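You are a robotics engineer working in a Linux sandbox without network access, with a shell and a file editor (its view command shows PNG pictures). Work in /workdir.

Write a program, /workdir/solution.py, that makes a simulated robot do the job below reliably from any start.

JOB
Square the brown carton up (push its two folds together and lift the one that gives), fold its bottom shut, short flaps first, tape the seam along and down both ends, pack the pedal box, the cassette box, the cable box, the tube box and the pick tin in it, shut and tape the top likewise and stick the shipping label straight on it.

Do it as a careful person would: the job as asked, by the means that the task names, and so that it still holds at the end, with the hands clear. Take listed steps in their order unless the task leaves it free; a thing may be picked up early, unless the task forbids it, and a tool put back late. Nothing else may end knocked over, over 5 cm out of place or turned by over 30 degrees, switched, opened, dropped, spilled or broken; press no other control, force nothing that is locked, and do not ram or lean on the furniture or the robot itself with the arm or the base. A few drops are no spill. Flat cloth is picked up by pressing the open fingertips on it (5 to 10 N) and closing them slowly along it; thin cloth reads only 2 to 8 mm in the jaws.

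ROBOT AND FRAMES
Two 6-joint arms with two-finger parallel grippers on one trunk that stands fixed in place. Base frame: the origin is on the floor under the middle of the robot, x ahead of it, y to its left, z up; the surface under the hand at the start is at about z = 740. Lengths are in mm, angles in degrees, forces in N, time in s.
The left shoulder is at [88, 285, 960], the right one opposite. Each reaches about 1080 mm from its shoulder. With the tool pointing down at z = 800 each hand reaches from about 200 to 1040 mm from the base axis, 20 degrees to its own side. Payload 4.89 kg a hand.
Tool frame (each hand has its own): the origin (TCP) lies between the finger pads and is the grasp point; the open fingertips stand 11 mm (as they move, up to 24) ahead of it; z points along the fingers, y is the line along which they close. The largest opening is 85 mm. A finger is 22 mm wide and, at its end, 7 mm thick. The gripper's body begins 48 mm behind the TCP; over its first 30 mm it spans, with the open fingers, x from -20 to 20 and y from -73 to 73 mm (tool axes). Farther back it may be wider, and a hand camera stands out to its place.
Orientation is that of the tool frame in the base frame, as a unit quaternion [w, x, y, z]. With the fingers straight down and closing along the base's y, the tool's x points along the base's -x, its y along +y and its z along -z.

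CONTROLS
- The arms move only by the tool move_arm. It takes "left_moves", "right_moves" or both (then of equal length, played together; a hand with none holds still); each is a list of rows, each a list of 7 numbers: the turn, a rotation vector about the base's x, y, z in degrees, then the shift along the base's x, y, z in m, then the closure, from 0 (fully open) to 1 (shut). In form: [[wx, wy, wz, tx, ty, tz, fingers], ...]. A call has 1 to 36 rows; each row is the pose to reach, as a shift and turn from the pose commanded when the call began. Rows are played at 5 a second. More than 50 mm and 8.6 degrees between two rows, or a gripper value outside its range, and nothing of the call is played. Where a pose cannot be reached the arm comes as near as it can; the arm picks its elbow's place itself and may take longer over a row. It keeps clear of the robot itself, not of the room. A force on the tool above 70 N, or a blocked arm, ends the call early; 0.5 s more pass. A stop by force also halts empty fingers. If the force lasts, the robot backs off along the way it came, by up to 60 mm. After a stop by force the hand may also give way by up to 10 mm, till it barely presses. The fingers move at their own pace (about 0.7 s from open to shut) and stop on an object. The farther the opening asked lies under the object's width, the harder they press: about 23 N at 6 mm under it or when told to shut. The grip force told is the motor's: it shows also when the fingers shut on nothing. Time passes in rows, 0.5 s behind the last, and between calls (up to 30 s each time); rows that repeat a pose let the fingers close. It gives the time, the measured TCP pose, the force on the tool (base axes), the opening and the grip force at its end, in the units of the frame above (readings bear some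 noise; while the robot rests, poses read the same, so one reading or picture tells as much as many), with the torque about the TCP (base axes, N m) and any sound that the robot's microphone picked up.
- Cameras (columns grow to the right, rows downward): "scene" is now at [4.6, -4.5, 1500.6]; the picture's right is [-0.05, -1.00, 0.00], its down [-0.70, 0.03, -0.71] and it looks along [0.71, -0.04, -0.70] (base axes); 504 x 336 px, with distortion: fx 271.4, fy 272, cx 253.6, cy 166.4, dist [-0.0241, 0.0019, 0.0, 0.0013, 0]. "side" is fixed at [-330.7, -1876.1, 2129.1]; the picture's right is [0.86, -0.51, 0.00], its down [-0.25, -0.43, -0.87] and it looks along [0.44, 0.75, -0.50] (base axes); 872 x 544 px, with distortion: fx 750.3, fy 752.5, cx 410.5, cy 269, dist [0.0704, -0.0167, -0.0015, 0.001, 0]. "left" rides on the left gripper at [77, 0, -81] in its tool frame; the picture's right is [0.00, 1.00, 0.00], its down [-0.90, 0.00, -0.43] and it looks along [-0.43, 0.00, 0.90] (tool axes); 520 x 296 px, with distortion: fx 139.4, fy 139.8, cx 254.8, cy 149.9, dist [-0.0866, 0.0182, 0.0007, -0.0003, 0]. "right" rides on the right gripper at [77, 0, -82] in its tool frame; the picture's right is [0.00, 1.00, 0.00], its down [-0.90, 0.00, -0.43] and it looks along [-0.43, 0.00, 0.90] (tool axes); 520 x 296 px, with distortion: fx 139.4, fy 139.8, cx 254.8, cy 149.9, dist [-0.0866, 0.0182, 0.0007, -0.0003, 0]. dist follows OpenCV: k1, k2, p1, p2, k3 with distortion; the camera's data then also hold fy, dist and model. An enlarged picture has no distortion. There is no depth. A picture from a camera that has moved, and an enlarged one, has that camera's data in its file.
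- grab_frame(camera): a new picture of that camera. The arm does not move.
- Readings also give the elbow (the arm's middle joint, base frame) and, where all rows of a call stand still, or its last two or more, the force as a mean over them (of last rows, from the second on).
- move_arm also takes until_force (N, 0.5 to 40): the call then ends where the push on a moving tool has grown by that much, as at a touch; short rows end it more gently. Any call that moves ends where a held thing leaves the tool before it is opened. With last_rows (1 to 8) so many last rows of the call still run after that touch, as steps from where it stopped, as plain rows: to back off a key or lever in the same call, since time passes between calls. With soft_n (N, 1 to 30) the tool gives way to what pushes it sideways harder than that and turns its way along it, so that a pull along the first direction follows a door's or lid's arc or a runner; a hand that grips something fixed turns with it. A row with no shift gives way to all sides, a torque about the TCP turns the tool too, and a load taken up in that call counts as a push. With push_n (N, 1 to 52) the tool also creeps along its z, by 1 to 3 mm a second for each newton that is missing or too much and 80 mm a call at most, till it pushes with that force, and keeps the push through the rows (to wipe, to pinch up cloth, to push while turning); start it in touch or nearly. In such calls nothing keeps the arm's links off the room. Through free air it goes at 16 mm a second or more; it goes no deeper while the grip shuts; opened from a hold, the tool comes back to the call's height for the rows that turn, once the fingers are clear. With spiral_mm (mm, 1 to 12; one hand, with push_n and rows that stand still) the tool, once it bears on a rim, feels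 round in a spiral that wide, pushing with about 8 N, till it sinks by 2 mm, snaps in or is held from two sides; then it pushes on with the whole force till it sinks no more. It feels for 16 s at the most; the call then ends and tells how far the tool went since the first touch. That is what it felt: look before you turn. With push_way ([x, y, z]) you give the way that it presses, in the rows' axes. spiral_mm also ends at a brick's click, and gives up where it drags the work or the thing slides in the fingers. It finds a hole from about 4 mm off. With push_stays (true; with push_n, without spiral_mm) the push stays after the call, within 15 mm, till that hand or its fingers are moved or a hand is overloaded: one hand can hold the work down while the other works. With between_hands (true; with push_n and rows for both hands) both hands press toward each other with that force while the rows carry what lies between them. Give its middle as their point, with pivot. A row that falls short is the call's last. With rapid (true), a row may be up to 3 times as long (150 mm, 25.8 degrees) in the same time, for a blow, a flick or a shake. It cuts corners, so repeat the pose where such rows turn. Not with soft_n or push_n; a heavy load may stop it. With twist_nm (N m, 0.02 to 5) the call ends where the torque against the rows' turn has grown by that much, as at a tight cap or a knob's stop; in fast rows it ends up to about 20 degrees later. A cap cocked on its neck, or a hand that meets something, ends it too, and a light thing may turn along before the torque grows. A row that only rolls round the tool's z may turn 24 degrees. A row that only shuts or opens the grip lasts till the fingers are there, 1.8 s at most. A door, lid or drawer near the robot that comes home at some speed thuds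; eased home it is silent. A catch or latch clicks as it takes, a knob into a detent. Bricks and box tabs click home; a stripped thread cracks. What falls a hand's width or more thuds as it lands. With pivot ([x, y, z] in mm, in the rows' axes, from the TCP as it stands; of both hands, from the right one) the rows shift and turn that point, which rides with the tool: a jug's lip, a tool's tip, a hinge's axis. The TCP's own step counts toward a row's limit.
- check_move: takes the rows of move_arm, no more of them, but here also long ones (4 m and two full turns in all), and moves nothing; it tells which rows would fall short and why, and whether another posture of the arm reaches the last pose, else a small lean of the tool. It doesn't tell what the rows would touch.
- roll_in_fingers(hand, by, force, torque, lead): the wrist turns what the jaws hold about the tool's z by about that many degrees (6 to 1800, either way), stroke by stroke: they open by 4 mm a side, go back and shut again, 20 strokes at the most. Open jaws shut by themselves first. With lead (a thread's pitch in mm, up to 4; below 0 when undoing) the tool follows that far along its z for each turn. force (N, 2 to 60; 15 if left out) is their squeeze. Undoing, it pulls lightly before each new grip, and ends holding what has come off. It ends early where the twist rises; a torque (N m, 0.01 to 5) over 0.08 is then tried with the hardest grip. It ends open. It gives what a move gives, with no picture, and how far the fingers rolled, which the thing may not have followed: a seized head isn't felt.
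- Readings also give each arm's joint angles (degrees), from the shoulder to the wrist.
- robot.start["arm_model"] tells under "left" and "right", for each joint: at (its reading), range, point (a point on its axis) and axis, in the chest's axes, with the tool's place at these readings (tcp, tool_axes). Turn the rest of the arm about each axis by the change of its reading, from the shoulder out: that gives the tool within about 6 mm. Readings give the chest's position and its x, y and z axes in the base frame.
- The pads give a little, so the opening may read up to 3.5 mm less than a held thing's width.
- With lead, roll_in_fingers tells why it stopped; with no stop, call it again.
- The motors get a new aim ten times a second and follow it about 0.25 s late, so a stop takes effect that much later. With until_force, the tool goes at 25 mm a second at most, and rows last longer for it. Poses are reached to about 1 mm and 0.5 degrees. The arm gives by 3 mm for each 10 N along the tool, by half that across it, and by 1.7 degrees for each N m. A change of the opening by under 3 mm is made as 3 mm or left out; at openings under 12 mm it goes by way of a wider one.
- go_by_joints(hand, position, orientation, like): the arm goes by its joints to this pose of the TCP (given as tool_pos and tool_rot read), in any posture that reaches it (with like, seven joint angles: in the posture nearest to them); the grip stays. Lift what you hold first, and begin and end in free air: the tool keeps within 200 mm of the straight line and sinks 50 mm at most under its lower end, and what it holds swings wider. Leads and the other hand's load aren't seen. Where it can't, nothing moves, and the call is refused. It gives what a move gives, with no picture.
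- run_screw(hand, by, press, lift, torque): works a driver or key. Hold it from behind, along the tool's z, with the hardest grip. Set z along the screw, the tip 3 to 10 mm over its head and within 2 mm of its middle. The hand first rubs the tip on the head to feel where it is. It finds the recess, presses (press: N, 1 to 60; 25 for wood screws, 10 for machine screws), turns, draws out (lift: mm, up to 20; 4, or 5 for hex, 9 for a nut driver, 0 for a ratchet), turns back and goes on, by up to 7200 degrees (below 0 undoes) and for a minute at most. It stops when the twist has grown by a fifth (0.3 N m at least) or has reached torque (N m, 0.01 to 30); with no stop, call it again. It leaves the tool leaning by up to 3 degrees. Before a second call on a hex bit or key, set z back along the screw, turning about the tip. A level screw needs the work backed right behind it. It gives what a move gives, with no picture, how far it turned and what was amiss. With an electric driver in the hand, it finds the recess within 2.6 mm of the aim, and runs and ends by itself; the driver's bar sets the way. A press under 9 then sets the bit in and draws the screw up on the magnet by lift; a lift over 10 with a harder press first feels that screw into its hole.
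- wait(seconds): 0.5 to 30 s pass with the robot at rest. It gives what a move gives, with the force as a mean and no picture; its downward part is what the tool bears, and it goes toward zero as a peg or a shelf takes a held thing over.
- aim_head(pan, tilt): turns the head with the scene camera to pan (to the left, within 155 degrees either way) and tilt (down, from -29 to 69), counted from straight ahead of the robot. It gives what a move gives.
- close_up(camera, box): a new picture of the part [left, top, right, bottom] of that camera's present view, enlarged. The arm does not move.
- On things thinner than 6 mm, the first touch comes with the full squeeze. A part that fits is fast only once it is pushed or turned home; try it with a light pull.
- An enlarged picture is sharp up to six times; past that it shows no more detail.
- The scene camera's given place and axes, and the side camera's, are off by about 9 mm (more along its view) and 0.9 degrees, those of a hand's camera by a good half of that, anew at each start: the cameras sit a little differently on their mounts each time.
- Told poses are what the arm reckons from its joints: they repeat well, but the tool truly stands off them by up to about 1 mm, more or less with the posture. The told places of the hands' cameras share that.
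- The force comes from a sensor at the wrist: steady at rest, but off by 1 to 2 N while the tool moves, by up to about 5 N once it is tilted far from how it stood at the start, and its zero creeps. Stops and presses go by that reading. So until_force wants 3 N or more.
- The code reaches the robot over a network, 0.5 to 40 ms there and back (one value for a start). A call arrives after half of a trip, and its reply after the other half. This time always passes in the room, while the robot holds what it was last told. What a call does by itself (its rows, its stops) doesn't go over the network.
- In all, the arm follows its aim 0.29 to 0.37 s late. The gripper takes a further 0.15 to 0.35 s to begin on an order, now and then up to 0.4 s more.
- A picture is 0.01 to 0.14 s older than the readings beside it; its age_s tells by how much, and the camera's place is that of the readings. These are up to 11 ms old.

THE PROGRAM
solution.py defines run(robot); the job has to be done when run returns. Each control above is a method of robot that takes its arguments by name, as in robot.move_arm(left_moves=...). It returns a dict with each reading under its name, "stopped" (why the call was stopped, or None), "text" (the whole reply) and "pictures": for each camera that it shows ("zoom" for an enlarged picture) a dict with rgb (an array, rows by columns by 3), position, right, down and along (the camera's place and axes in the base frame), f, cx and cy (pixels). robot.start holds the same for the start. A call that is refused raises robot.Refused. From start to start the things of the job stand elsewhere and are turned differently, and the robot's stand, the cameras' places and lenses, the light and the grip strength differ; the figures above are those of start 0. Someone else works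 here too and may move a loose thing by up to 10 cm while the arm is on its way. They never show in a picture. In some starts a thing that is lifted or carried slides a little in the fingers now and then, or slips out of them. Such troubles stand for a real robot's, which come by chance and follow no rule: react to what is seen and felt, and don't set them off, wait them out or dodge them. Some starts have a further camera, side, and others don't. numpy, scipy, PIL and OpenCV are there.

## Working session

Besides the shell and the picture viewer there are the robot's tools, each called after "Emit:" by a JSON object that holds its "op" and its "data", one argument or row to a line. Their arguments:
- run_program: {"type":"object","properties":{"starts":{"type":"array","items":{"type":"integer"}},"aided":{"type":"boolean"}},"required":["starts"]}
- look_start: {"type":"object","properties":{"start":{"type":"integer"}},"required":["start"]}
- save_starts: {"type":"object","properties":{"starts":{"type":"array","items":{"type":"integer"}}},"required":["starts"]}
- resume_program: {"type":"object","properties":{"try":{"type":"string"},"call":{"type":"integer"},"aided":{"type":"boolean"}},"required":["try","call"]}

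Start 0 reads:
t: 0.0
left_tool_pos: [668.1, 409.9, 1081.2]
left_tool_rot: [0.0, 0.0, 1.0, 0.0]
left_wrist_force: [0.0, 0.0, 0.0]
left_wrist_torque: [0.0, 0.0, 0.0]
left_grip_width: 85.1
left_grip_force: 0.1
left_joint angles: [-11.8, 14.2, 0.0, 83.0, 97.2, 90.0, -11.8]
left_elbow: [164.0, 434.0, 1372.1]
right_tool_pos: [608.1, -178.3, 1058.0]
right_tool_rot: [0.0, 0.0, 1.0, 0.0]
right_wrist_force: [0.0, 0.0, 0.0]
right_wrist_torque: [0.0, 0.0, 0.0]
right_grip_width: 85.1
right_grip_force: 0.0
right_joint angles: [10.9, 13.5, 0.0, 87.3, 100.8, 90.0, 10.8]
right_elbow: [156.1, -394.1, 1373.2]
chest position: [0.1, -0.2, 960.0]
chest axes: [[1.0, -0.0002, 0.0], [0.0002, 1.0, 0.0], [0.0, 0.0, 1.0]]
head pan, tilt: [-2.8, 44.6]
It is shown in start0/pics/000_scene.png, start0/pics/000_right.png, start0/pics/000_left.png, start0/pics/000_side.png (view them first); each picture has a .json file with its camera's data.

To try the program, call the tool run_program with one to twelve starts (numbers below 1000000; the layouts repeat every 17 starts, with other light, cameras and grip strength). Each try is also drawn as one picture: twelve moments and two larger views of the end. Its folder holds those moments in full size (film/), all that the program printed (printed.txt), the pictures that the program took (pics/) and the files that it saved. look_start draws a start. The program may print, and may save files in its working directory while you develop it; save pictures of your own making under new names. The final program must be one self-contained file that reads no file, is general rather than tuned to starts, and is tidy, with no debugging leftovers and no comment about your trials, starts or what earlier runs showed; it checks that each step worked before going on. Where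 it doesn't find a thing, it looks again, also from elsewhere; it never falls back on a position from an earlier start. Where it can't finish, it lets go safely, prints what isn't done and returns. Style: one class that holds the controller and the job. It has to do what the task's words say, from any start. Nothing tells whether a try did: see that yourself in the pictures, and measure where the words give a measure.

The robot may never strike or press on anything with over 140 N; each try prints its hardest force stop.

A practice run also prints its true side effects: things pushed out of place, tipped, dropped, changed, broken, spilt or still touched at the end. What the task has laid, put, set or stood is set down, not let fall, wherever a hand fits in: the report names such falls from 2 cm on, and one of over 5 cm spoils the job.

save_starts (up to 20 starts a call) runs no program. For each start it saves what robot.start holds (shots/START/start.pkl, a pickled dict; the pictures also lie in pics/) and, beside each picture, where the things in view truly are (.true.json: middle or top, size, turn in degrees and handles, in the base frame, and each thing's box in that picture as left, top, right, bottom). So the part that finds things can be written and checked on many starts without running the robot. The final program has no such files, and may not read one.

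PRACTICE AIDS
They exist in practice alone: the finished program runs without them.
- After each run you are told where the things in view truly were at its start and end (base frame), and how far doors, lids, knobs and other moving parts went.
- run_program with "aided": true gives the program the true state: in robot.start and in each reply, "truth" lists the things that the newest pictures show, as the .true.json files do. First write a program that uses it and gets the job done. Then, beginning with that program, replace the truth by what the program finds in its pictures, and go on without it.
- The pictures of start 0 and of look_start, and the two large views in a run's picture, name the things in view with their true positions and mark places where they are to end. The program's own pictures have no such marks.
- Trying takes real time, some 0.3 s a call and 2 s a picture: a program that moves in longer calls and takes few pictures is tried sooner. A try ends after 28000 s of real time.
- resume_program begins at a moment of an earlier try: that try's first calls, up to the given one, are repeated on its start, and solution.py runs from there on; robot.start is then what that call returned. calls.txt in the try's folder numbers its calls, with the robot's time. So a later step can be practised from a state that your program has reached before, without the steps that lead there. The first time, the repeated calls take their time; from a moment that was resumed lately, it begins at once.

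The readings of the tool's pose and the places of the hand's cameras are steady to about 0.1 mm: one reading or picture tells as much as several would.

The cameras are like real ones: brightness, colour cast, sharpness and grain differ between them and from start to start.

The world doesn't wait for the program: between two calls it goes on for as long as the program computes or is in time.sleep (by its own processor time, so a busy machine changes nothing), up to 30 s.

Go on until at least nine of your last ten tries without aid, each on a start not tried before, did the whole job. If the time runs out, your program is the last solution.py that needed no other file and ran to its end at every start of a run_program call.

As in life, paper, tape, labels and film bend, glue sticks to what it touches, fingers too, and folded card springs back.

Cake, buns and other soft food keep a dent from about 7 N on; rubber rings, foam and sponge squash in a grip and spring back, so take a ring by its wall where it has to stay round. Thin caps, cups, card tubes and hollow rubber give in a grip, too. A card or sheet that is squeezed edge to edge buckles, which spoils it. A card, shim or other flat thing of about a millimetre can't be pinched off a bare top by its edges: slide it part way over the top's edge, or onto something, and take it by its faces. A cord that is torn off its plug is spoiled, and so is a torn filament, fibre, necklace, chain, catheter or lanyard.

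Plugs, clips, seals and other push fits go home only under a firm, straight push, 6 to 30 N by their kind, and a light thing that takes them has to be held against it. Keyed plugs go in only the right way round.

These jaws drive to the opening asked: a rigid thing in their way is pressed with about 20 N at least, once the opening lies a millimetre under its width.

```bash
cd /workdir; ls -laR . | head -60; nproc; free -g; python3 -c "import cv2, scipy, numpy; print(cv2.__version__, scipy.__version__, numpy.__version__)"; python3 --version
```

```text
.:
total 16
drwxr-xr-x  4 agent agent 4096 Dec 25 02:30 .
drwxr-xr-x 22 root  root  4096 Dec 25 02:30 ..
drwxr-xr-x  2 agent agent 4096 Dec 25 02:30 pics
drwxr-xr-x  3 agent agent 4096 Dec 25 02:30 start0

./pics:
total 8
drwxr-xr-x 2 agent agent 4096 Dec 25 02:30 .
drwxr-xr-x 4 agent agent 4096 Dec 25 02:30 ..

./start0:
total 12
drwxr-xr-x 3 agent agent 4096 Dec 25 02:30 .
drwxr-xr-x 4 agent agent 4096 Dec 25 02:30 ..
drwxr-xr-x 2 agent agent 4096 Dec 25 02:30 pics

./start0/pics:
total 1524
drwxr-xr-x 2 agent agent   4096 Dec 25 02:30 .
drwxr-xr-x 3 agent agent   4096 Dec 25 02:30 ..
-rw-r--r-- 1 agent agent    272 Jan  1  1970 000_left.json
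-rw-r--r-- 1 agent agent 232395 Jan  1  1970 000_left.png
-rw-r--r-- 1 agent agent    268 Jan  1  1970 000_right.json
-rw-r--r-- 1 agent agent 251929 Jan  1  1970 000_right.png
-rw-r--r-- 1 agent agent    267 Jan  1  1970 000_scene.json
-rw-r--r-- 1 agent agent 280615 Jan  1  1970 000_scene.png
-rw-r--r-- 1 agent agent    275 Jan  1  1970 000_side.json
-rw-r--r-- 1 agent agent 762458 Jan  1  1970 000_side.png
2
               total        used        free      shared  buff/cache   available
Mem:               3           0           3           0           0           3
Swap:              0           0           0
4.12.0 1.16.1 2.3.5
Python 3.13.15
```

View /workdir/start0/pics/000_scene.png

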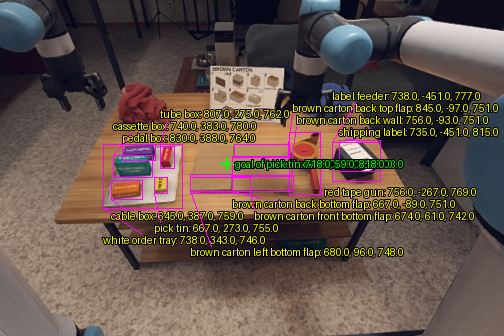

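View /workdir/start0/pics/000_side.png

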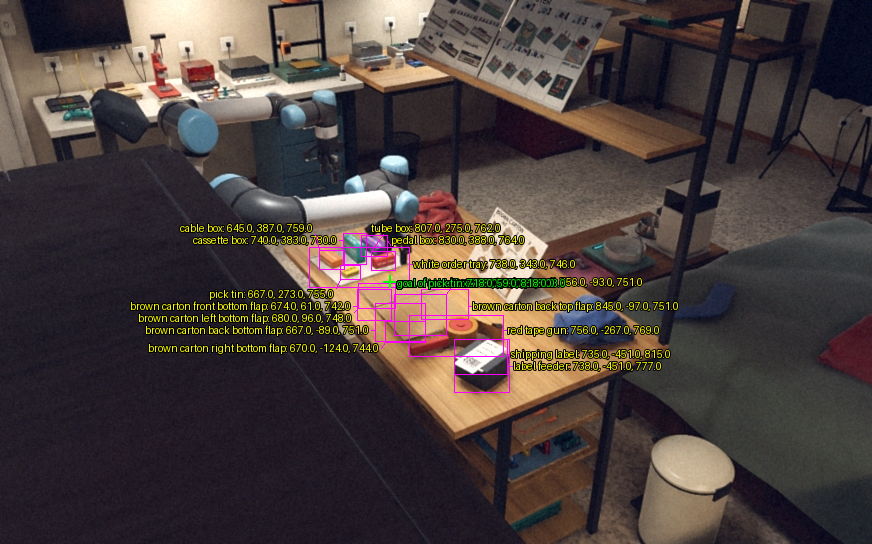

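View /workdir/start0/pics/000_left.png

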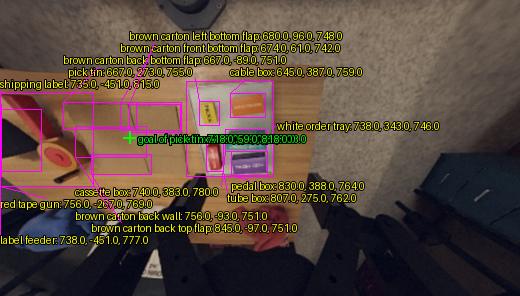

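View /workdir/start0/pics/000_right.png

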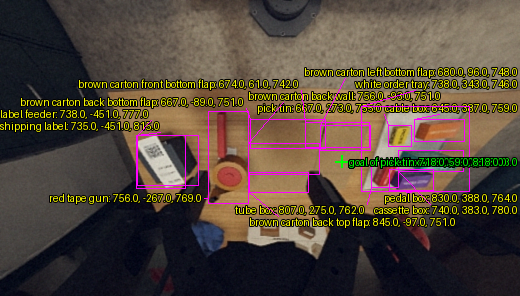

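Emit:
{"op": "save_starts", "data": {
  "starts": [0,1,2,3,4,5,6,7,8,9,10,11,12,13,14,15,16]
}}

```text
shots/0: start.pkl, pics/000_scene.true.json, pics/000_right.true.json, pics/000_left.true.json, pics/000_side.true.json
shots/1: start.pkl, pics/000_scene.true.json, pics/000_right.true.json, pics/000_left.true.json, pics/000_side.true.json
shots/2: start.pkl, pics/000_scene.true.json, pics/000_right.true.json, pics/000_left.true.json, pics/000_side.true.json
shots/3: start.pkl, pics/000_scene.true.json, pics/000_right.true.json, pics/000_left.true.json, pics/000_side.true.json
shots/4: start.pkl, pics/000_scene.true.json, pics/000_right.true.json, pics/000_left.true.json, pics/000_side.true.json
shots/5: start.pkl, pics/000_scene.true.json, pics/000_right.true.json, pics/000_left.true.json, pics/000_side.true.json
shots/6: start.pkl, pics/000_scene.true.json, pics/000_right.true.json, pics/000_left.true.json, pics/000_side.true.json
shots/7: start.pkl, pics/000_scene.true.json, pics/000_right.true.json, pics/000_left.true.json, pics/000_side.true.json
shots/8: start.pkl, pics/000_scene.true.json, pics/000_right.true.json, pics/000_left.true.json, pics/000_side.true.json
shots/9: start.pkl, pics/000_scene.true.json, pics/000_right.true.json, pics/000_left.true.json, pics/000_side.true.json
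shots/10: start.pkl, pics/000_scene.true.json, pics/000_right.true.json, pics/000_left.true.json, pics/000_side.true.json
shots/11: start.pkl, pics/000_scene.true.json, pics/000_right.true.json, pics/000_left.true.json, pics/000_side.true.json
shots/12: start.pkl, pics/000_scene.true.json, pics/000_right.true.json, pics/000_left.true.json, pics/000_side.true.json
shots/13: start.pkl, pics/000_scene.true.json, pics/000_right.true.json, pics/000_left.true.json, pics/000_side.true.json
shots/14: start.pkl, pics/000_scene.true.json, pics/000_right.true.json, pics/000_left.true.json, pics/000_side.true.json
shots/15: start.pkl, pics/000_scene.true.json, pics/000_right.true.json, pics/000_left.true.json, pics/000_side.true.json
shots/16: start.pkl, pics/000_scene.true.json, pics/000_right.true.json, pics/000_left.true.json, pics/000_side.true.json
```

```bash
cd /workdir; cat start0/pics/*.json; ls; ls -R shots | head -40
```

```text
{"position": [590.8, 410.6, 1162.2], "right": [-0.0007, 1.0, 0.0009], "down": [0.9027, 0.0002, 0.4304], "along": [0.4304, 0.0012, -0.9027], "f": 139.4, "cx": 254.8, "cy": 149.9, "fy": 139.8, "dist": [-0.0866, 0.0182, 0.0007, -0.0003, 0], "model": "radial", "age_s": 0.043}{"position": [531.8, -177.8, 1138.8], "right": [-0.0015, 1.0, 0.0004], "down": [0.9029, 0.0012, 0.43], "along": [0.43, 0.001, -0.9029], "f": 139.4, "cx": 254.8, "cy": 149.9, "fy": 139.8, "dist": [-0.0866, 0.0182, 0.0007, -0.0003, 0], "model": "radial", "age_s": 0.045}{"position": [4.6, -4.5, 1500.6], "right": [-0.0492, -0.9988, 0.0], "down": [-0.7013, 0.0345, -0.712], "along": [0.7112, -0.035, -0.7021], "f": 271.4, "cx": 253.6, "cy": 166.4, "fy": 272.0, "dist": [-0.0241, 0.0019, 0.0, 0.0013, 0], "model": "radial", "age_s": 0.033}{"position": [-330.7, -1876.1, 2129.1], "right": [0.863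, -0.5052, 0.0], "down": [-0.2514, -0.4295, -0.8674], "along": [0.4382, 0.7485, -0.4977], "f": 750.3, "cx": 410.5, "cy": 269.0, "fy": 752.5, "dist": [0.0704, -0.0167, -0.0015, 0.001, 0], "model": "radial", "age_s": 0.03}pics
shots
start0
shots:
0
1
10
11
12
13
14
15
16
2
3
4
5
6
7
8
9

shots/0:
pics
start.pkl

shots/0/pics:
000_left.json
000_left.png
000_left.true.json
000_right.json
000_right.png
000_right.true.json
000_scene.json
000_scene.png
000_scene.true.json
000_side.json
000_side.png
000_side.true.json

shots/1:
pics
start.pkl
```

```bash
cd /workdir; python3 -c "
import json
for c in ['scene','right']:
    d=json.load(open(f'shots/0/pics/000_{c}.true.json'))
    print(type(d))
    for x in d if isinstance(d,list) else d.items(): print(x)
    print()
"; python3 -c "
import pickle
s=pickle.load(open('/workdir/shots/0/start.pkl','rb'))
for k,v in s.items():
    if k=='pictures':
        for c,p in v.items(): print(c,{a:(b if a!='rgb' else b.shape) for a,b in p.items()})
    else: print(k,v)
"
```

```text
<class 'dict'>
('time_s', 0.0)
('things', [{'name': 'pedal box', 'centre': [830.0, 388.0, 764.0], 'size': [110.0, 55.0, 40.0], 'yaw': -84.0, 'tilt': 0, 'foot_top_z': [744.0, 784.0], 'box': [122, 144, 155, 160]}, {'name': 'brown carton inside', 'top': [718.0, 59.0, 818.0], 'size': [208.0, 138.0], 'yaw': -93.0}, {'name': 'cassette box', 'centre': [740.0, 383.0, 780.0], 'size': [112.0, 36.0, 72.0], 'yaw': -89.0, 'tilt': 0, 'foot_top_z': [744.0, 816.0], 'box': [113, 155, 152, 177]}, {'name': 'cable box', 'centre': [645.0, 387.0, 759.0], 'size': [90.0, 50.0, 30.0], 'yaw': -83.0, 'tilt': 0, 'foot_top_z': [744.0, 774.0], 'box': [111, 180, 142, 199]}, {'name': 'tube box', 'centre': [807.0, 275.0, 762.0], 'size': [85.0, 36.0, 36.0], 'yaw': 1.0, 'tilt': 0, 'foot_top_z': [744.0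, 780.0], 'box': [160, 146, 174, 168]}, {'name': 'pick tin', 'centre': [667.0, 273.0, 755.0], 'size': [60.0, 42.0, 22.0], 'yaw': 7.0, 'tilt': 0, 'foot_top_z': [744.0, 766.0], 'box': [154, 177, 167, 193]}, {'name': 'shipping label', 'centre': [735.0, -451.0, 815.0], 'size': [70.0, 160.0, 0.0], 'yaw': -74.0, 'tilt': 0, 'foot_top_z': [814.0, 816.0], 'box': [339, 140, 380, 171]}, {'name': 'brown carton right bottom flap', 'centre': [670.0, -124.0, 744.0], 'handles': [[641.0, -99.0, 744.0]], 'moves': 'turns', 'axis': [0.05, 1.0, -0.03], 'pivot': [708.0, -126.0, 744.0], 'now': -0.0, 'shut_open': [90.0, 0.0]}, {'name': 'brown carton back bottom flap', 'centre': [667.0, -89.0, 751.0], 'handles': [[636.0, -123.0, 751.0]], 'moves': 'turns', 'axis': [-0.05, -1.0, 0.0], 'pivot': [705.0, -90.0, 751.0], 'now': 0.0, 'shut_open': [90.0, 0.0], 'box': [232, 175, 293, 191]}, {'name': 'red tape gun', 'centre': [756.0, -267.0, 769.0], 'size': [307.0, 125.0, 58.0], 'yaw': -5.0, 'tilt': 0, 'foot_top_z': [740.0, 798.0], 'handles': [[661.0, -276.0, 769.0]], 'box': [289, 132, 320, 194]}, {'name': 'brown carton back wall', 'centre': [756.0, -93.0, 751.0], 'moves': 'turns', 'axis': [-1.0, 0.05, 0.0], 'pivot': [751.0, -203.0, 749.0], 'now': 178.0, 'shut_open': [90.0, 0.0], 'box': [232, 156, 292, 176]}, {'name': 'white order tray', 'centre': [738.0, 343.0, 746.0], 'size': [240.0, 300.0, 12.0], 'yaw': -87.0, 'tilt': 0, 'foot_top_z': [740.0, 752.0], 'box': [103, 144, 182, 208]}, {'name': 'brown carton back top flap', 'centre': [845.0, -97.0, 751.0], 'handles': [[875.0, -98.0, 751.0]], 'moves': 'turns', 'axis': [0.05, 1.0, 0.0], 'pivot': [807.0, -95.0, 751.0], 'now': 0.0, 'shut_open': [90.0, 0.0], 'box': [234, 144, 288, 157]}, {'name': 'brown carton front bottom flap', 'centre': [674.0, 61.0, 742.0], 'handles':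 [[646.0, 98.0, 742.0]], 'moves': 'turns', 'axis': [0.05, 1.0, 0.0], 'pivot': [712.0, 59.0, 742.0], 'now': 0.0, 'shut_open': [90.0, 0.0], 'box': [190, 177, 250, 193]}, {'name': 'label feeder', 'centre': [738.0, -451.0, 777.0], 'size': [120.0, 118.0, 75.0], 'yaw': -74.0, 'tilt': 0, 'foot_top_z': [740.0, 815.0], 'box': [332, 142, 380, 181]}, {'name': 'brown carton left bottom flap', 'centre': [680.0, 96.0, 748.0], 'handles': [[649.0, 73.0, 749.0]], 'moves': 'turns', 'axis': [-0.05, -1.0, 0.03], 'pivot': [718.0, 94.0, 748.0], 'now': 0.0, 'shut_open': [90.0, 0.0], 'box': [190, 174, 232, 191]}])

<class 'dict'>
('time_s', 0.0)
('things', [{'name': 'pedal box', 'centre': [830.0, 388.0, 764.0], 'size': [110.0, 55.0, 40.0], 'yaw': -84.0, 'tilt': 0, 'foot_top_z': [744.0, 784.0], 'box': [389, 169, 433, 190]}, {'name': 'brown carton inside', 'top': [718.0, 59.0, 818.0], 'size': [208.0, 138.0], 'yaw': -93.0}, {'name': 'cassette box', 'centre': [740.0, 383.0, 780.0], 'size': [112.0, 36.0, 72.0], 'yaw': -89.0, 'tilt': 0, 'foot_top_z': [744.0, 816.0], 'box': [398, 150, 463, 171]}, {'name': 'cable box', 'centre': [645.0, 387.0, 759.0], 'size': [90.0, 50.0, 30.0], 'yaw': -83.0, 'tilt': 0, 'foot_top_z': [744.0, 774.0], 'box': [414, 119, 464, 141]}, {'name': 'tube box', 'centre': [807.0, 275.0, 762.0], 'size': [85.0, 36.0, 36.0], 'yaw': 1.0, 'tilt': 0, 'foot_top_z': [744.0, 780.0], 'box': [371, 161, 398, 187]}, {'name': 'pick tin', 'centre': [667.0, 273.0, 755.0], 'size': [60.0, 42.0, 22.0], 'yaw': 7.0, 'tilt': 0, 'foot_top_z': [744.0, 766.0], 'box': [388, 125, 411, 146]}, {'name': 'shipping label', 'centre': [735.0, -451.0, 815.0], 'size': [70.0, 160.0, 0.0], 'yaw': -74.0, 'tilt': 0, 'foot_top_z': [814.0, 816.0], 'box': [136, 135, 185, 188]}, {'name': 'brown carton right bottom flap', 'centre':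 [670.0, -124.0, 744.0], 'handles': [[641.0, -99.0, 744.0]], 'moves': 'turns', 'axis': [0.05, 1.0, -0.03], 'pivot': [708.0, -126.0, 744.0], 'now': -0.0, 'shut_open': [90.0, 0.0]}, {'name': 'brown carton back bottom flap', 'centre': [667.0, -89.0, 751.0], 'handles': [[636.0, -123.0, 751.0]], 'moves': 'turns', 'axis': [-0.05, -1.0, 0.0], 'pivot': [705.0, -90.0, 751.0], 'now': 0.0, 'shut_open': [90.0, 0.0], 'box': [250, 119, 325, 148]}, {'name': 'red tape gun', 'centre': [756.0, -267.0, 769.0], 'size': [307.0, 125.0, 58.0], 'yaw': -5.0, 'tilt': 0, 'foot_top_z': [740.0, 798.0], 'handles': [[661.0, -276.0, 769.0]], 'box': [208, 111, 248, 203]}, {'name': 'brown carton back wall', 'centre': [756.0, -93.0, 751.0], 'moves': 'turns', 'axis': [-1.0, 0.05, 0.0], 'pivot': [751.0, -203.0, 749.0], 'now': 178.0, 'shut_open': [90.0, 0.0], 'box': [248, 143, 319, 174]}, {'name': 'white order tray', 'centre': [738.0, 343.0, 746.0], 'size': [240.0, 300.0, 12.0], 'yaw': -87.0, 'tilt': 0, 'foot_top_z': [740.0, 752.0], 'box': [361, 106, 469, 191]}, {'name': 'brown carton back top flap', 'centre': [845.0, -97.0, 751.0], 'handles': [[875.0, -98.0, 751.0]], 'moves': 'turns', 'axis': [0.05, 1.0, 0.0], 'pivot': [807.0, -95.0, 751.0], 'now': 0.0, 'shut_open': [90.0, 0.0], 'box': [249, 172, 308, 192]}, {'name': 'brown carton front bottom flap', 'centre': [674.0, 61.0, 742.0], 'handles': [[646.0, 98.0, 742.0]], 'moves': 'turns', 'axis': [0.05, 1.0, 0.0], 'pivot': [712.0, 59.0, 742.0], 'now': 0.0, 'shut_open': [90.0, 0.0], 'box': [305, 122, 369, 147]}, {'name': 'label feeder', 'centre': [738.0, -451.0, 777.0], 'size': [120.0, 118.0, 75.0], 'yaw': -74.0, 'tilt': 0, 'foot_top_z': [740.0, 815.0], 'box': [137, 135, 198, 185]}, {'name': 'brown carton left bottom flap', 'centre': [680.0, 96.0, 748.0], 'handles':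 [[649.0, 73.0, 749.0]], 'moves': 'turns', 'axis': [-0.05, -1.0, 0.03], 'pivot': [718.0, 94.0, 748.0], 'now': 0.0, 'shut_open': [90.0, 0.0], 'box': [320, 125, 370, 150]}])

stopped None
text t: 0.0
left_tool_pos: [668.1, 409.9, 1081.2]
left_tool_rot: [0.0, 0.0, 1.0, 0.0]
left_wrist_force: [0.0, 0.0, 0.0]
left_wrist_torque: [0.0, 0.0, 0.0]
left_grip_width: 85.1
left_grip_force: 0.1
left_joint angles: [-11.8, 14.2, 0.0, 83.0, 97.2, 90.0, -11.8]
left_elbow: [164.0, 434.0, 1372.1]
right_tool_pos: [608.1, -178.3, 1058.0]
right_tool_rot: [0.0, 0.0, 1.0, 0.0]
right_wrist_force: [0.0, 0.0, 0.0]
right_wrist_torque: [0.0, 0.0, 0.0]
right_grip_width: 85.1
right_grip_force: 0.0
right_joint angles: [10.9, 13.5, 0.0, 87.3, 100.8, 90.0, 10.8]
right_elbow: [156.1, -394.1, 1373.2]
chest position: [0.1, -0.2, 960.0]
chest axes: [[1.0, -0.0002, 0.0], [0.0002, 1.0, 0.0], [0.0, 0.0, 1.0]]
head pan, tilt: [-2.8, 44.6]
t 0.0
left_tool_pos [668.1, 409.9, 1081.2]
left_tool_rot [0.0, 0.0, 1.0, 0.0]
left_wrist_force [0.0, 0.0, 0.0]
left_wrist_torque [0.0, 0.0, 0.0]
left_grip_width 85.1
left_grip_force 0.1
left_joint angles [-11.8, 14.2, 0.0, 83.0, 97.2, 90.0, -11.8]
left_elbow [164.0, 434.0, 1372.1]
right_tool_pos [608.1, -178.3, 1058.0]
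right_tool_rot [0.0, 0.0, 1.0, 0.0]
right_wrist_force [0.0, 0.0, 0.0]
right_wrist_torque [0.0, 0.0, 0.0]
right_grip_width 85.1
right_grip_force 0.0
right_joint angles [10.9, 13.5, 0.0, 87.3, 100.8, 90.0, 10.8]
right_elbow [156.1, -394.1, 1373.2]
chest position [0.1, -0.2, 960.0]
chest axes [[1.0, -0.0002, 0.0], [0.0002, 1.0, 0.0], [0.0, 0.0, 1.0]]
head pan, tilt [-2.8, 44.6]
scene {'position': array([   4.6,   -4.5, 1500.6]), 'right': array([-0.0492, -0.9988,  0.    ]), 'down': array([-0.7013,  0.0345, -0.712 ]), 'along': array([ 0.7112, -0.035 , -0.7021]), 'f': 271.4, 'cx': 253.6, 'cy': 166.4, 'fy': 272.0, 'dist': array([-0.0241,  0.0019,  0.    ,  0.0013,  0.    ]), 'model': 'radial', 'age_s': 0.033, 'rgb': (336, 504, 3)}
right {'position': array([ 531.8, -177.8, 1138.8]), 'right': array([-1.5e-03,  1.0e+00,  4.0e-04]), 'down': array([0.9029, 0.0012, 0.43  ]), 'along': array([ 0.43  ,  0.001 , -0.9029]), 'f': 139.4, 'cx': 254.8, 'cy': 149.9, 'fy': 139.8, 'dist': array([-0.0866,  0.0182,  0.0007, -0.0003,  0.    ]), 'model': 'radial', 'age_s': 0.045, 'rgb': (296, 520, 3)}
left {'position': array([ 590.8,  410.6, 1162.2]), 'right': array([-7.e-04,  1.e+00,  9.e-04]), 'down': array([9.027e-01, 2.000e-04, 4.304e-01]), 'along': array([ 0.4304,  0.0012, -0.9027]), 'f': 139.4, 'cx': 254.8, 'cy': 149.9, 'fy': 139.8, 'dist': array([-0.0866,  0.0182,  0.0007, -0.0003,  0.    ]), 'model': 'radial', 'age_s': 0.043, 'rgb': (296, 520, 3)}
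side {'position': array([ -330.7, -1876.1,  2129.1]), 'right': array([ 0.863 , -0.5052,  0.    ]), 'down': array([-0.2514, -0.4295, -0.8674]), 'along': array([ 0.4382,  0.7485, -0.4977]), 'f': 750.3, 'cx': 410.5, 'cy': 269.0, 'fy': 752.5, 'dist': array([ 0.0704, -0.0167, -0.0015,  0.001 ,  0.    ]), 'model': 'radial', 'age_s': 0.03, 'rgb': (544, 872, 3)}
arm_model {'left': {'at': [-11.81, 14.2, 0.0, 82.96, 97.17, 89.99, -11.81], 'range': [[-170.0, 170.0], [-95.0, 112.0], [0.0, 0.0], [2.0, 164.0], [-66.0, 273.0], [-170.0, 170.0], [-175.0, 175.0]], 'point': [[60.0, 420.0, 0.0], [88.2, 284.9, 0.0], [88.2, 284.9, 0.0], [163.5, 434.5, 412.0], [544.2, 514.1, 363.2], [570.2, 389.8, 363.2], [668.1, 410.2, 263.2]], 'axis': [[0.0, 0.0, -1.0], [-0.2047, 0.9788, 0.0], [0.0, 0.0, 0.0], [-0.2047, 0.9788, 0.0], [0.2047, -0.9788, 0.0], [0.9788, 0.2047, 0.0003], [-0.0003, 0.0001, 1.0]], 'slides': [False, False, False, False, False, False, False], 'tcp': [668.1, 410.2, 121.1], 'tool_axes': [[-1.0, 0.0, -0.0003], [0.0, 1.0, -0.0001], [0.0003, -0.0001, -1.0]]}, 'right': {'at': [10.89, 13.46, 0.0, 87.33, 100.78, 90.0, 10.85], 'range': [[-170.0, 170.0], [-95.0, 112.0], [0.0, 0.0], [2.0, 164.0], [-66.0, 273.0], [-170.0, 170.0], [-175.0, 175.0]], 'point': [[60.0, -420.0, 0.0], [33.9, -284.5, 0.0], [33.9, -284.5, 0.0], [155.8, -394.4, 413.3], [534.0, -321.7, 339.9], [510.0, -197.0, 339.9], [608.1, -178.1, 239.9]], 'axis': [[0.0, 0.0, 1.0], [-0.1889, 0.982, 0.0], [0.0, 0.0, 0.0], [-0.1889, 0.982, 0.0], [0.1889, -0.982, 0.0], [-0.982, -0.1889, 0.0002], [-0.0002, -0.0001, -1.0]], 'slides': [False, False, False, False, False, False, False], 'tcp': [608.1, -178.1, 97.8], 'tool_axes': [[-1.0, -0.0007, 0.0002], [-0.0007, 1.0, -0.0001], [-0.0002, -0.0001, -1.0]]}}
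```

```bash
cd /workdir; mkdir -p tools tmp; cat > tools/mont.py <<'E'
import sys, cv2, numpy as np
def mont(paths,out,cols=2,scale=1.0,labels=True):
    ims=[]
    for p in paths:
        im=cv2.imread(p) if isinstance(p,str) else p
        if scale!=1: im=cv2.resize(im,None,fx=scale,fy=scale,interpolation=cv2.INTER_CUBIC if scale>1 else cv2.INTER_AREA)
        im=im.copy()
        if labels and isinstance(p,str): cv2.putText(im,'/'.join(p.split('/')[-3:])[-34:],(3,12),0,0.42,(0,255,255),1)
        ims.append(im)
    h=max(i.shape[0] for i in ims); w=max(i.shape[1] for i in ims)
    rows=(len(ims)+cols-1)//cols
    M=np.zeros((rows*h,cols*w,3),np.uint8)
    for k,i in enumerate(ims):
        M[k//cols*h:k//cols*h+i.shape[0],k%cols*w:k%cols*w+i.shape[1]]=i
    cv2.imwrite(out,M)
if __name__=='__main__':
    mont(sys.argv[4:],sys.argv[1],int(sys.argv[2]),float(sys.argv[3]))
E
python3 tools/mont.py tmp/m.png 3 1 shots/{0,1,2,3,4,5,6,7,8}/pics/000_scene.png; python3 tools/mont.py tmp/m2.png 3 1 shots/{9,10,11,12,13,14,15,16}/pics/000_scene.png
python3 - <<'E'
import json,glob
for s in range(17):
    T={}
    for f in glob.glob(f'/workdir/shots/{s}/pics/*.true.json'):
        for t in json.load(open(f))['things']: T[t['name']]=t
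    print('---',s)
    for n in ['brown carton inside','red tape gun','label feeder','white order tray']:
        t=T.get(n)
        if t: print('  ',n,t.get('centre',t.get('top')),t['size'],t['yaw'],t.get('handles',''))
    if s==0: names=set(T)
    print('  new:',set(T)-names); names|=set(T)
E
```

```text
--- 0
   brown carton inside [718.0, 59.0, 818.0] [208.0, 138.0] -93.0 
   red tape gun [756.0, -267.0, 769.0] [307.0, 125.0, 58.0] -5.0 [[661.0, -276.0, 769.0]]
   label feeder [738.0, -451.0, 777.0] [120.0, 118.0, 75.0] -74.0 
   white order tray [738.0, 343.0, 746.0] [240.0, 300.0, 12.0] -87.0 
  new: set()
--- 1
   brown carton inside [758.0, 30.0, 818.0] [208.0, 138.0] -48.0 
   red tape gun [754.0, -297.0, 769.0] [307.0, 125.0, 58.0] 0.0 [[660.0, -315.0, 769.0]]
   white order tray [778.0, 394.0, 746.0] [240.0, 300.0, 12.0] -91.0 
  new: {'brown carton', 'brown carton left wall', 'brown carton left top flap'}
--- 2
   brown carton inside [716.0, 77.0, 818.0] [208.0, 138.0] -72.0 
   red tape gun [786.0, -229.0, 769.0] [307.0, 125.0, 58.0] -11.0 [[691.0, -228.0, 769.0]]
  new: set()
--- 3
   brown carton inside [732.0, 46.0, 818.0] [208.0, 138.0] -92.0 
   red tape gun [739.0, -324.0, 769.0] [307.0, 125.0, 58.0] 14.0 [[652.0, -363.0, 769.0]]
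   white order tray [744.0, 295.0, 746.0] [240.0, 300.0, 12.0] -91.0 
  new: set()
--- 4
   brown carton inside [606.0, -119.0, 818.0] [208.0, 138.0] -19.0 
   red tape gun [652.0, -394.0, 769.0] [307.0, 125.0, 58.0] -1.0 [[558.0, -410.0, 769.0]]
   white order tray [607.0, 325.0, 746.0] [240.0, 300.0, 12.0] 81.0 
  new: {'brown carton front top flap'}
--- 5
   brown carton inside [582.0, 0.0, 818.0] [208.0, 138.0] -80.0 
   red tape gun [649.0, -335.0, 769.0] [307.0, 125.0, 58.0] -14.0 [[554.0, -329.0, 769.0]]
   label feeder [688.0, -530.0, 777.0] [120.0, 118.0, 75.0] -109.0 
   white order tray [632.0, 347.0, 746.0] [240.0, 300.0, 12.0] -81.0 
  new: set()
--- 6
   brown carton inside [602.0, 55.0, 818.0] [208.0, 138.0] -71.0 
   red tape gun [682.0, -308.0, 769.0] [307.0, 125.0, 58.0] 7.0 [[591.0, -336.0, 769.0]]
   white order tray [730.0, 395.0, 746.0] [240.0, 300.0, 12.0] -87.0 
  new: {'brown carton right top flap'}
--- 7
   brown carton inside [644.0, 12.0, 818.0] [208.0, 138.0] -89.0 
   red tape gun [668.0, -316.0, 769.0] [307.0, 125.0, 58.0] -2.0 [[574.0, -330.0, 769.0]]
  new: set()
--- 8
   brown carton inside [761.0, -47.0, 818.0] [208.0, 138.0] 9.0 
   red tape gun [784.0, -366.0, 769.0] [307.0, 125.0, 58.0] -8.0 [[689.0, -370.0, 769.0]]
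  new: set()
--- 9
   brown carton inside [737.0, 179.0, 818.0] [208.0, 138.0] -97.0 
   red tape gun [786.0, -184.0, 769.0] [307.0, 125.0, 58.0] -6.0 [[691.0, -192.0, 769.0]]
   white order tray [777.0, 481.0, 746.0] [240.0, 300.0, 12.0] 88.0 
  new: set()
--- 10
   brown carton inside [676.0, 97.0, 818.0] [208.0, 138.0] -70.0 
   red tape gun [754.0, -241.0, 769.0] [307.0, 125.0, 58.0] 1.0 [[660.0, -260.0, 769.0]]
   white order tray [744.0, 378.0, 746.0] [240.0, 300.0, 12.0] -92.0 
  new: set()
--- 11
   brown carton inside [720.0, -25.0, 818.0] [208.0, 138.0] -62.0 
   red tape gun [791.0, -371.0, 769.0] [307.0, 125.0, 58.0] 3.0 [[699.0, -393.0, 769.0]]
  new: {'brown carton right wall'}
--- 12
   brown carton inside [720.0, 40.0, 818.0] [208.0, 138.0] -68.0 
   red tape gun [767.0, -276.0, 769.0] [307.0, 125.0, 58.0] 6.0 [[676.0, -304.0, 769.0]]
   white order tray [776.0, 331.0, 746.0] [240.0, 300.0, 12.0] -90.0 
  new: set()
--- 13
   brown carton inside [745.0, -40.0, 818.0] [208.0, 138.0] -90.0 
   white order tray [785.0, 314.0, 746.0] [240.0, 300.0, 12.0] 5.0 
  new: set()
--- 14
   brown carton inside [818.0, 97.0, 818.0] [208.0, 138.0] 81.0 
   red tape gun [721.0, -242.0, 769.0] [307.0, 125.0, 58.0] 2.0 [[628.0, -262.0, 769.0]]
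   white order tray [700.0, 523.0, 746.0] [240.0, 300.0, 12.0] -87.0 
  new: set()
--- 15
   brown carton inside [732.0, 54.0, 818.0] [208.0, 138.0] -78.0 
   red tape gun [787.0, -268.0, 769.0] [307.0, 125.0, 58.0] -6.0 [[693.0, -275.0, 769.0]]
   white order tray [819.0, 351.0, 746.0] [240.0, 300.0, 12.0] -87.0 
  new: set()
--- 16
   brown carton inside [723.0, 18.0, 818.0] [208.0, 138.0] -54.0 
   red tape gun [802.0, -316.0, 769.0] [307.0, 125.0, 58.0] -9.0 [[707.0, -317.0, 769.0]]
   white order tray [809.0, 367.0, 746.0] [240.0, 300.0, 12.0] -109.0 
  new: set()
```

View /workdir/tmp/m.png

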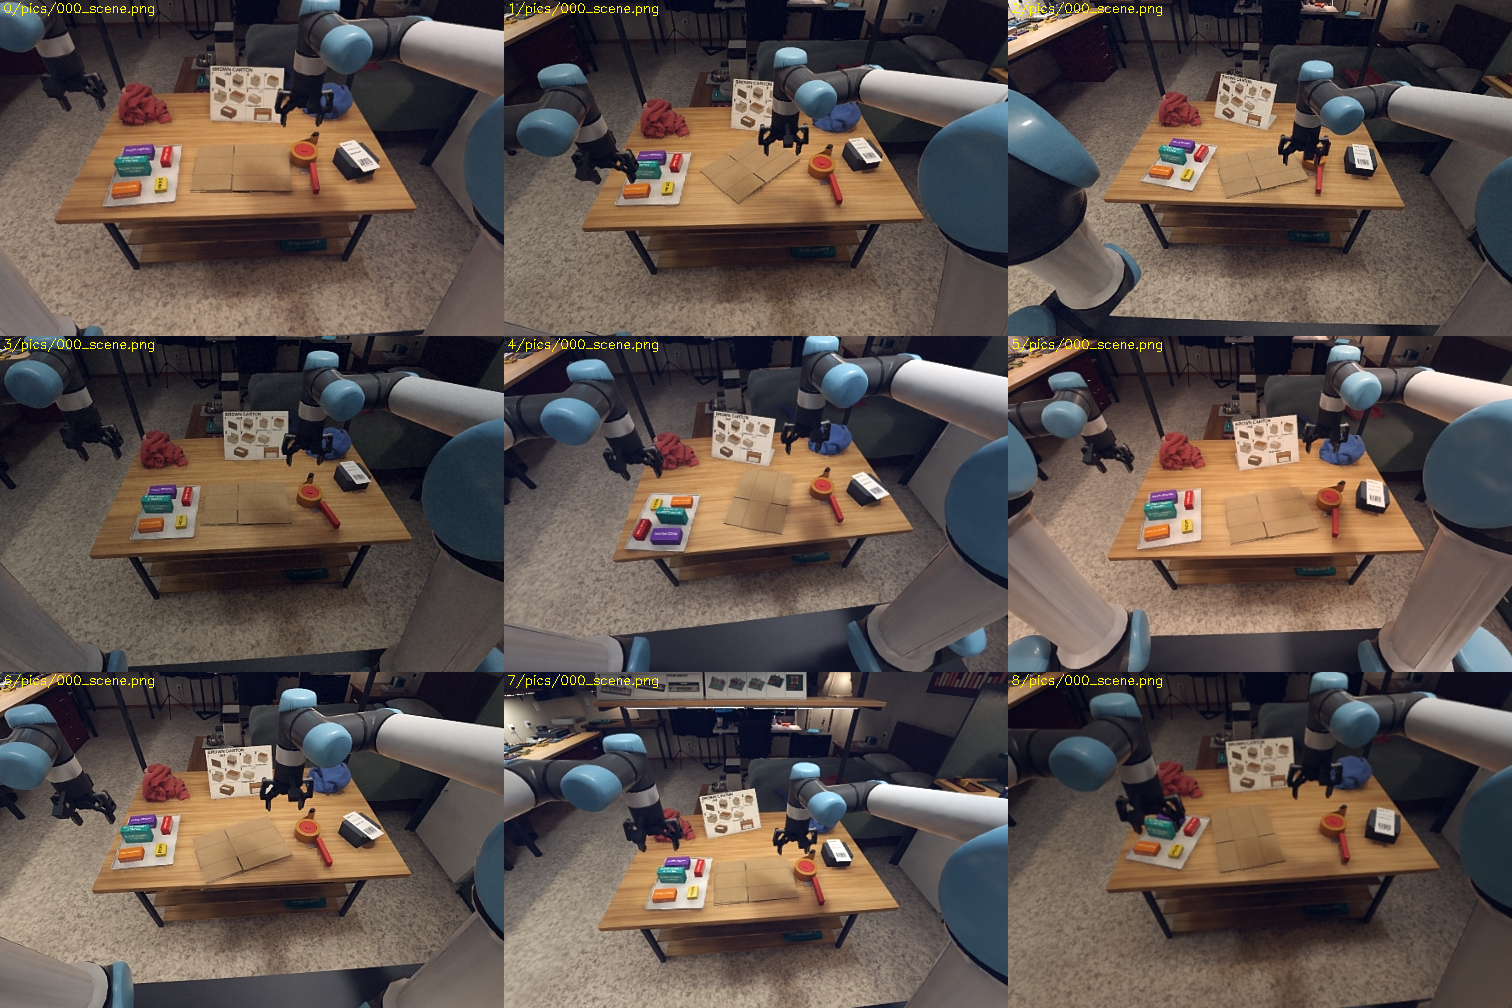

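View /workdir/tmp/m2.png

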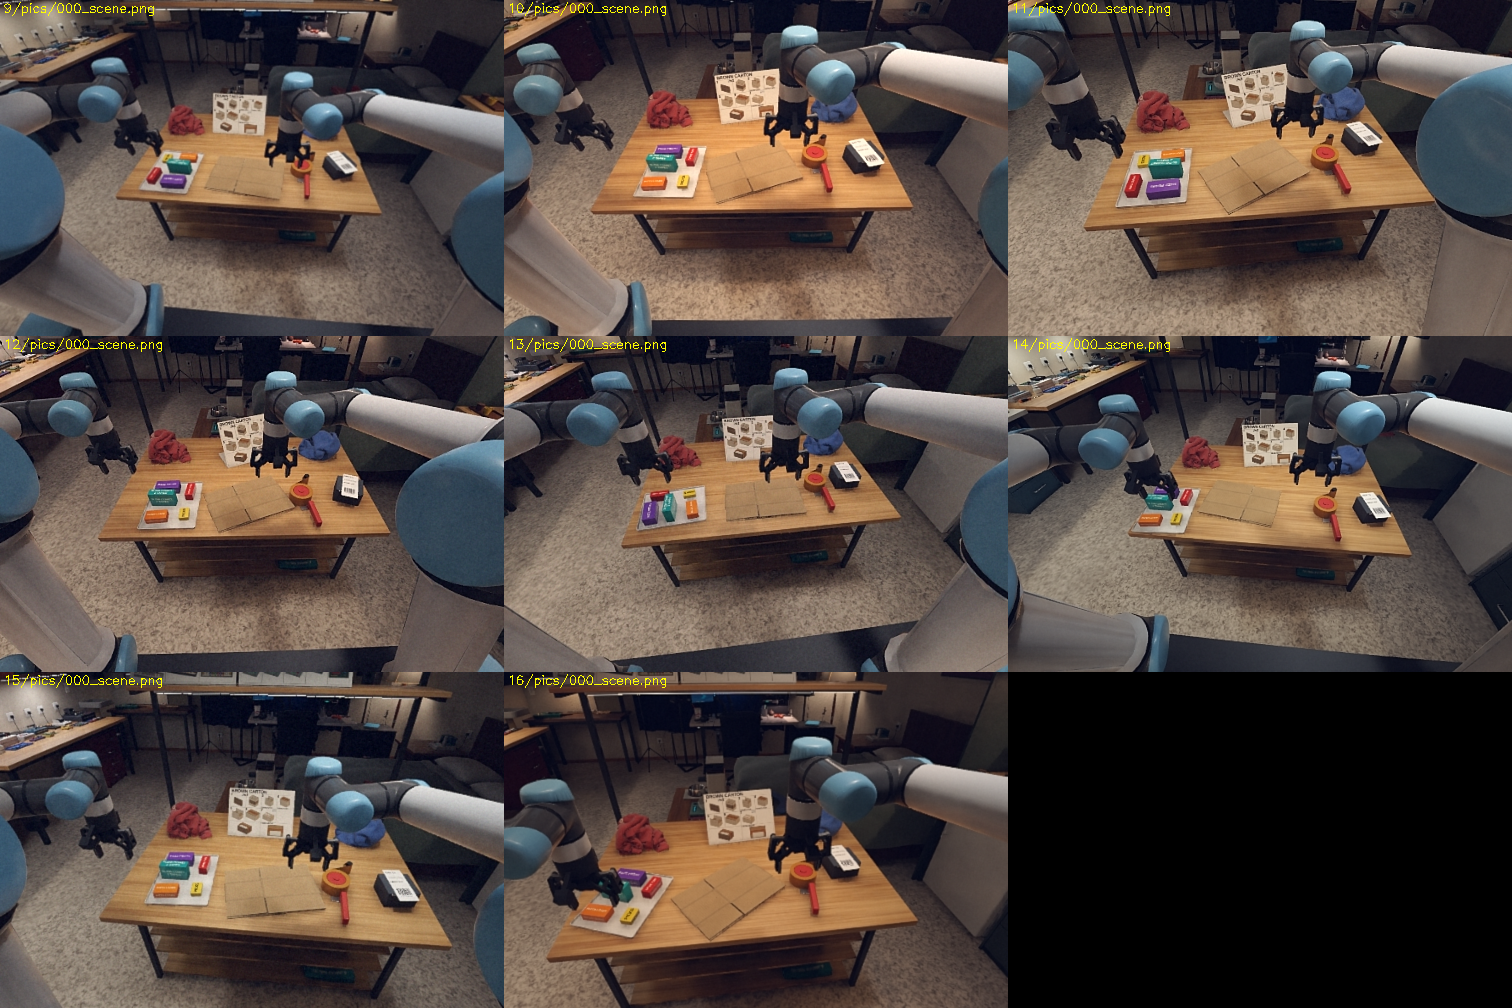

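```bash
cd /workdir; cat > solution.py <<'E'
import numpy as np, cv2, os
from scipy.spatial.transform import Rotation as Rot
def run(robot):
    print([m for m in dir(robot) if not m.startswith('_')])
    print(os.getcwd(), os.listdir('.'))
    for t in robot.start.get('truth',[]): print(t)
    r=robot.close_up(camera='scene',box=[200,58,296,126])
    print({k:(v if k!='rgb' else v.shape) for k,v in r['pictures']['zoom'].items()})
    robot.close_up(camera='scene',box=[270,120,390,200])
    robot.close_up(camera='side',box=[395,295,525,400])
    robot.close_up(camera='scene',box=[180,125,300,205])
    r=robot.close_up(camera='right',box=[190,95,270,215])
    print({k:(v if k!='rgb' else v.shape) for k,v in r['pictures']['zoom'].items()})
    rows=[[0,0,0,0.1*i/5,0.17*i/5,-0.0*i/5,0] for i in range(1,6)]
    r=robot.move_arm(right_moves=rows)
    print(r['text']); print(r.keys(), r['pictures'].keys())
    r=robot.grab_frame(camera='right')
    print(r['text']); print(r.keys(), r['pictures'].keys())
    r=robot.close_up(camera='right',box=[190,135,320,225])
    r=robot.check_move(right_moves=[[0,0,0,0.5,0,0,0]])
    print(r)
E
```

```text
(no output)
```

Emit:
{"op": "run_program", "data": {
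  "starts": [0],
  "aided": true
}}

```text
start 0: the program ran to its end; ended at 2 s after 9 calls; force stops 0; side effects: none; picture: runs/002_start0/film.png
truly, at the start (base frame, mm): pedal box middle [830.0, 388.0, 764.0], turned -84.0 degrees; brown carton inside top [718.0, 59.0, 818.0], turned -93.0 degrees; cassette box middle [740.0, 383.0, 780.0], turned -89.0 degrees; cable box middle [645.0, 387.0, 759.0], turned -83.0 degrees; tube box middle [807.0, 275.0, 762.0], turned 1.0 degrees; pick tin middle [667.0, 273.0, 755.0], turned 7.0 degrees; shipping label middle [735.0, -451.0, 815.0], turned -74.0 degrees; brown carton right bottom flap middle [670.0, -124.0, 744.0], turned to -0.0 degrees (shut 90.0, open 0.0); brown carton back bottom flap middle [667.0, -89.0, 751.0], turned to 0.0 degrees (shut 90.0, open 0.0); red tape gun middle [756.0, -267.0, 769.0], turned -5.0 degrees; brown carton back wall middle [756.0, -93.0, 751.0], turned to 178.0 degrees (shut 90.0, open 0.0); white order tray middle [738.0, 343.0, 746.0], turned -87.0 degrees; brown carton back top flap middle [845.0, -97.0, 751.0], turned to 0.0 degrees (shut 90.0, open 0.0); brown carton front bottom flap middle [674.0, 61.0, 742.0], turned to 0.0 degrees (shut 90.0, open 0.0); label feeder middle [738.0, -451.0, 777.0], turned -74.0 degrees; brown carton left bottom flap middle [680.0, 96.0, 748.0], turned to 0.0 degrees (shut 90.0, open 0.0)
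truly, at the end (base frame, mm): pedal box middle [830.0, 388.0, 764.0], turned -84.0 degrees; brown carton inside top [718.0, 59.0, 818.0], turned -93.0 degrees; cassette box middle [740.0, 383.0, 780.0], turned -89.0 degrees; cable box middle [645.0, 387.0, 759.0], turned -83.0 degrees; tube box middle [807.0, 275.0, 762.0], turned 1.0 degrees; pick tin middle [667.0, 273.0, 755.0], turned 7.0 degrees; shipping label middle [735.0, -451.0, 815.0], turned -74.0 degrees; brown carton back bottom flap middle [667.0, -89.0, 751.0], turned to 0.0 degrees (shut 90.0, open 0.0); brown carton back wall middle [756.0, -93.0, 751.0], turned to 178.0 degrees (shut 90.0, open 0.0); brown carton front bottom flap middle [674.0, 61.0, 742.0], turned to 0.0 degrees (shut 90.0, open 0.0); brown carton left bottom flap middle [680.0, 96.0, 748.0], turned to 0.0 degrees (shut 90.0, open 0.0); brown carton left wall middle [765.0, 92.0, 748.0], turned to 2.0 degrees (shut 90.0, open 0.0); brown carton right bottom flap middle [670.0, -124.0, 744.0], turned to -0.0 degrees (shut 90.0, open 0.0); brown carton back top flap middle [845.0, -97.0, 751.0], turned to 0.0 degrees (shut 90.0, open 0.0); brown carton front top flap middle [852.0, 53.0, 742.0], turned to 0.0 degrees (shut 90.0, open 0.0); white order tray middle [738.0, 343.0, 746.0], turned -87.0 degrees
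truly, parts that move: brown carton right bottom flap turns from 90 (shut) to 0 (open) degrees: -0 at the start, -0 to -0 on the way, -0 at the end; brown carton back bottom flap turns from 90 (shut) to 0 (open) degrees: 0 at the start, 0 to 0 on the way, 0 at the end; brown carton back wall turns from 90 (shut) to 0 (open) degrees: 178 at the start, 178 to 178 on the way, 178 at the end; brown carton back top flap turns from 90 (shut) to 0 (open) degrees: 0 at the start, 0 to 0 on the way, 0 at the end; brown carton front bottom flap turns from 90 (shut) to 0 (open) degrees: 0 at the start, 0 to 0 on the way, 0 at the end; brown carton left bottom flap turns from 90 (shut) to 0 (open) degrees: 0 at the start, 0 to 0 on the way, 0 at the end; brown carton right wall turns from 90 (shut) to 0 (open) degrees: 2 at the start, 2 to 2 on the way, 2 at the end; brown carton left wall turns from 90 (shut) to 0 (open) degrees: 2 at the start, 2 to 2 on the way, 2 at the end
w': -89.0, 'tilt': 0, 'foot_top_z': [744.0, 816.0]}, {'name': 'cable box', 'centre': [645.0, 387.0, 759.0], 'size': [90.0, 50.0, 30.0], 'yaw': -83.0, 'tilt': 0, 'foot_top_z': [744.0, 774.0]}, {'name': 'tube box', 'centre': [807.0, 275.0, 762.0], 'size': [85.0, 36.0, 36.0], 'yaw': 1.0, 'tilt': 0, 'foot_top_z': [744.0, 780.0]}, {'name': 'pick tin', 'centre': [667.0, 273.0, 755.0], 'size': [60.0, 42.0, 22.0], 'yaw': 7.0, 'tilt': 0, 'foot_top_z': [744.0, 766.0]}, {'name': 'shipping label', 'centre': [735.0, -451.0, 815.0], 'size': [70.0, 160.0, 0.0], 'yaw': -74.0, 'tilt': 0, 'foot_top_z': [814.0, 816.0]}, {'name': 'brown carton back bottom flap', 'centre': [667.0, -89.0, 751.0], 'handles': [[636.0, -123.0, 751.0]], 'moves': 'turns', 'axis': [-0.05, -1.0, 0.0], 'pivot': [705.0, -90.0, 751.0], 'now': 0.0, 'shut_open':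 [90.0, 0.0]}, {'name': 'brown carton back wall', 'centre': [756.0, -93.0, 751.0], 'moves': 'turns', 'axis': [-1.0, 0.05, 0.0], 'pivot': [751.0, -203.0, 749.0], 'now': 178.0, 'shut_open': [90.0, 0.0]}, {'name': 'brown carton front bottom flap', 'centre': [674.0, 61.0, 742.0], 'handles': [[646.0, 98.0, 742.0]], 'moves': 'turns', 'axis': [0.05, 1.0, 0.0], 'pivot': [712.0, 59.0, 742.0], 'now': 0.0, 'shut_open': [90.0, 0.0]}, {'name': 'brown carton left bottom flap', 'centre': [680.0, 96.0, 748.0], 'handles': [[649.0, 73.0, 749.0]], 'moves': 'turns', 'axis': [-0.05, -1.0, 0.03], 'pivot': [718.0, 94.0, 748.0], 'now': 0.0, 'shut_open': [90.0, 0.0]}, {'name': 'brown carton left wall', 'centre': [765.0, 92.0, 748.0], 'moves': 'turns', 'axis': [-1.0, 0.05, 0.0], 'pivot': [761.0, 17.0, 749.0], 'now': 2.0, 'shut_open': [90.0, 0.0]}, {'name': 'brown carton right bottom flap', 'centre': [670.0, -124.0, 744.0], 'handles': [[641.0, -99.0, 744.0]], 'moves': 'turns', 'axis': [0.05, 1.0, -0.03], 'pivot': [708.0, -126.0, 744.0], 'now': -0.0, 'shut_open': [90.0, 0.0]}, {'name': 'brown carton back top flap', 'centre': [845.0, -97.0, 751.0], 'handles': [[875.0, -98.0, 751.0]], 'moves': 'turns', 'axis': [0.05, 1.0, 0.0], 'pivot': [807.0, -95.0, 751.0], 'now': 0.0, 'shut_open': [90.0, 0.0]}, {'name': 'brown carton front top flap', 'centre': [852.0, 53.0, 742.0], 'handles': [[881.0, 52.0, 742.0]], 'moves': 'turns', 'axis': [-0.05, -1.0, 0.0], 'pivot': [814.0, 55.0, 742.0], 'now': 0.0, 'shut_open': [90.0, 0.0]}, {'name': 'white order tray', 'centre': [738.0, 343.0, 746.0], 'size': [240.0, 300.0, 12.0], 'yaw': -87.0, 'tilt': 0, 'foot_top_z': [740.0, 752.0]}], 'pictures': {}}
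```

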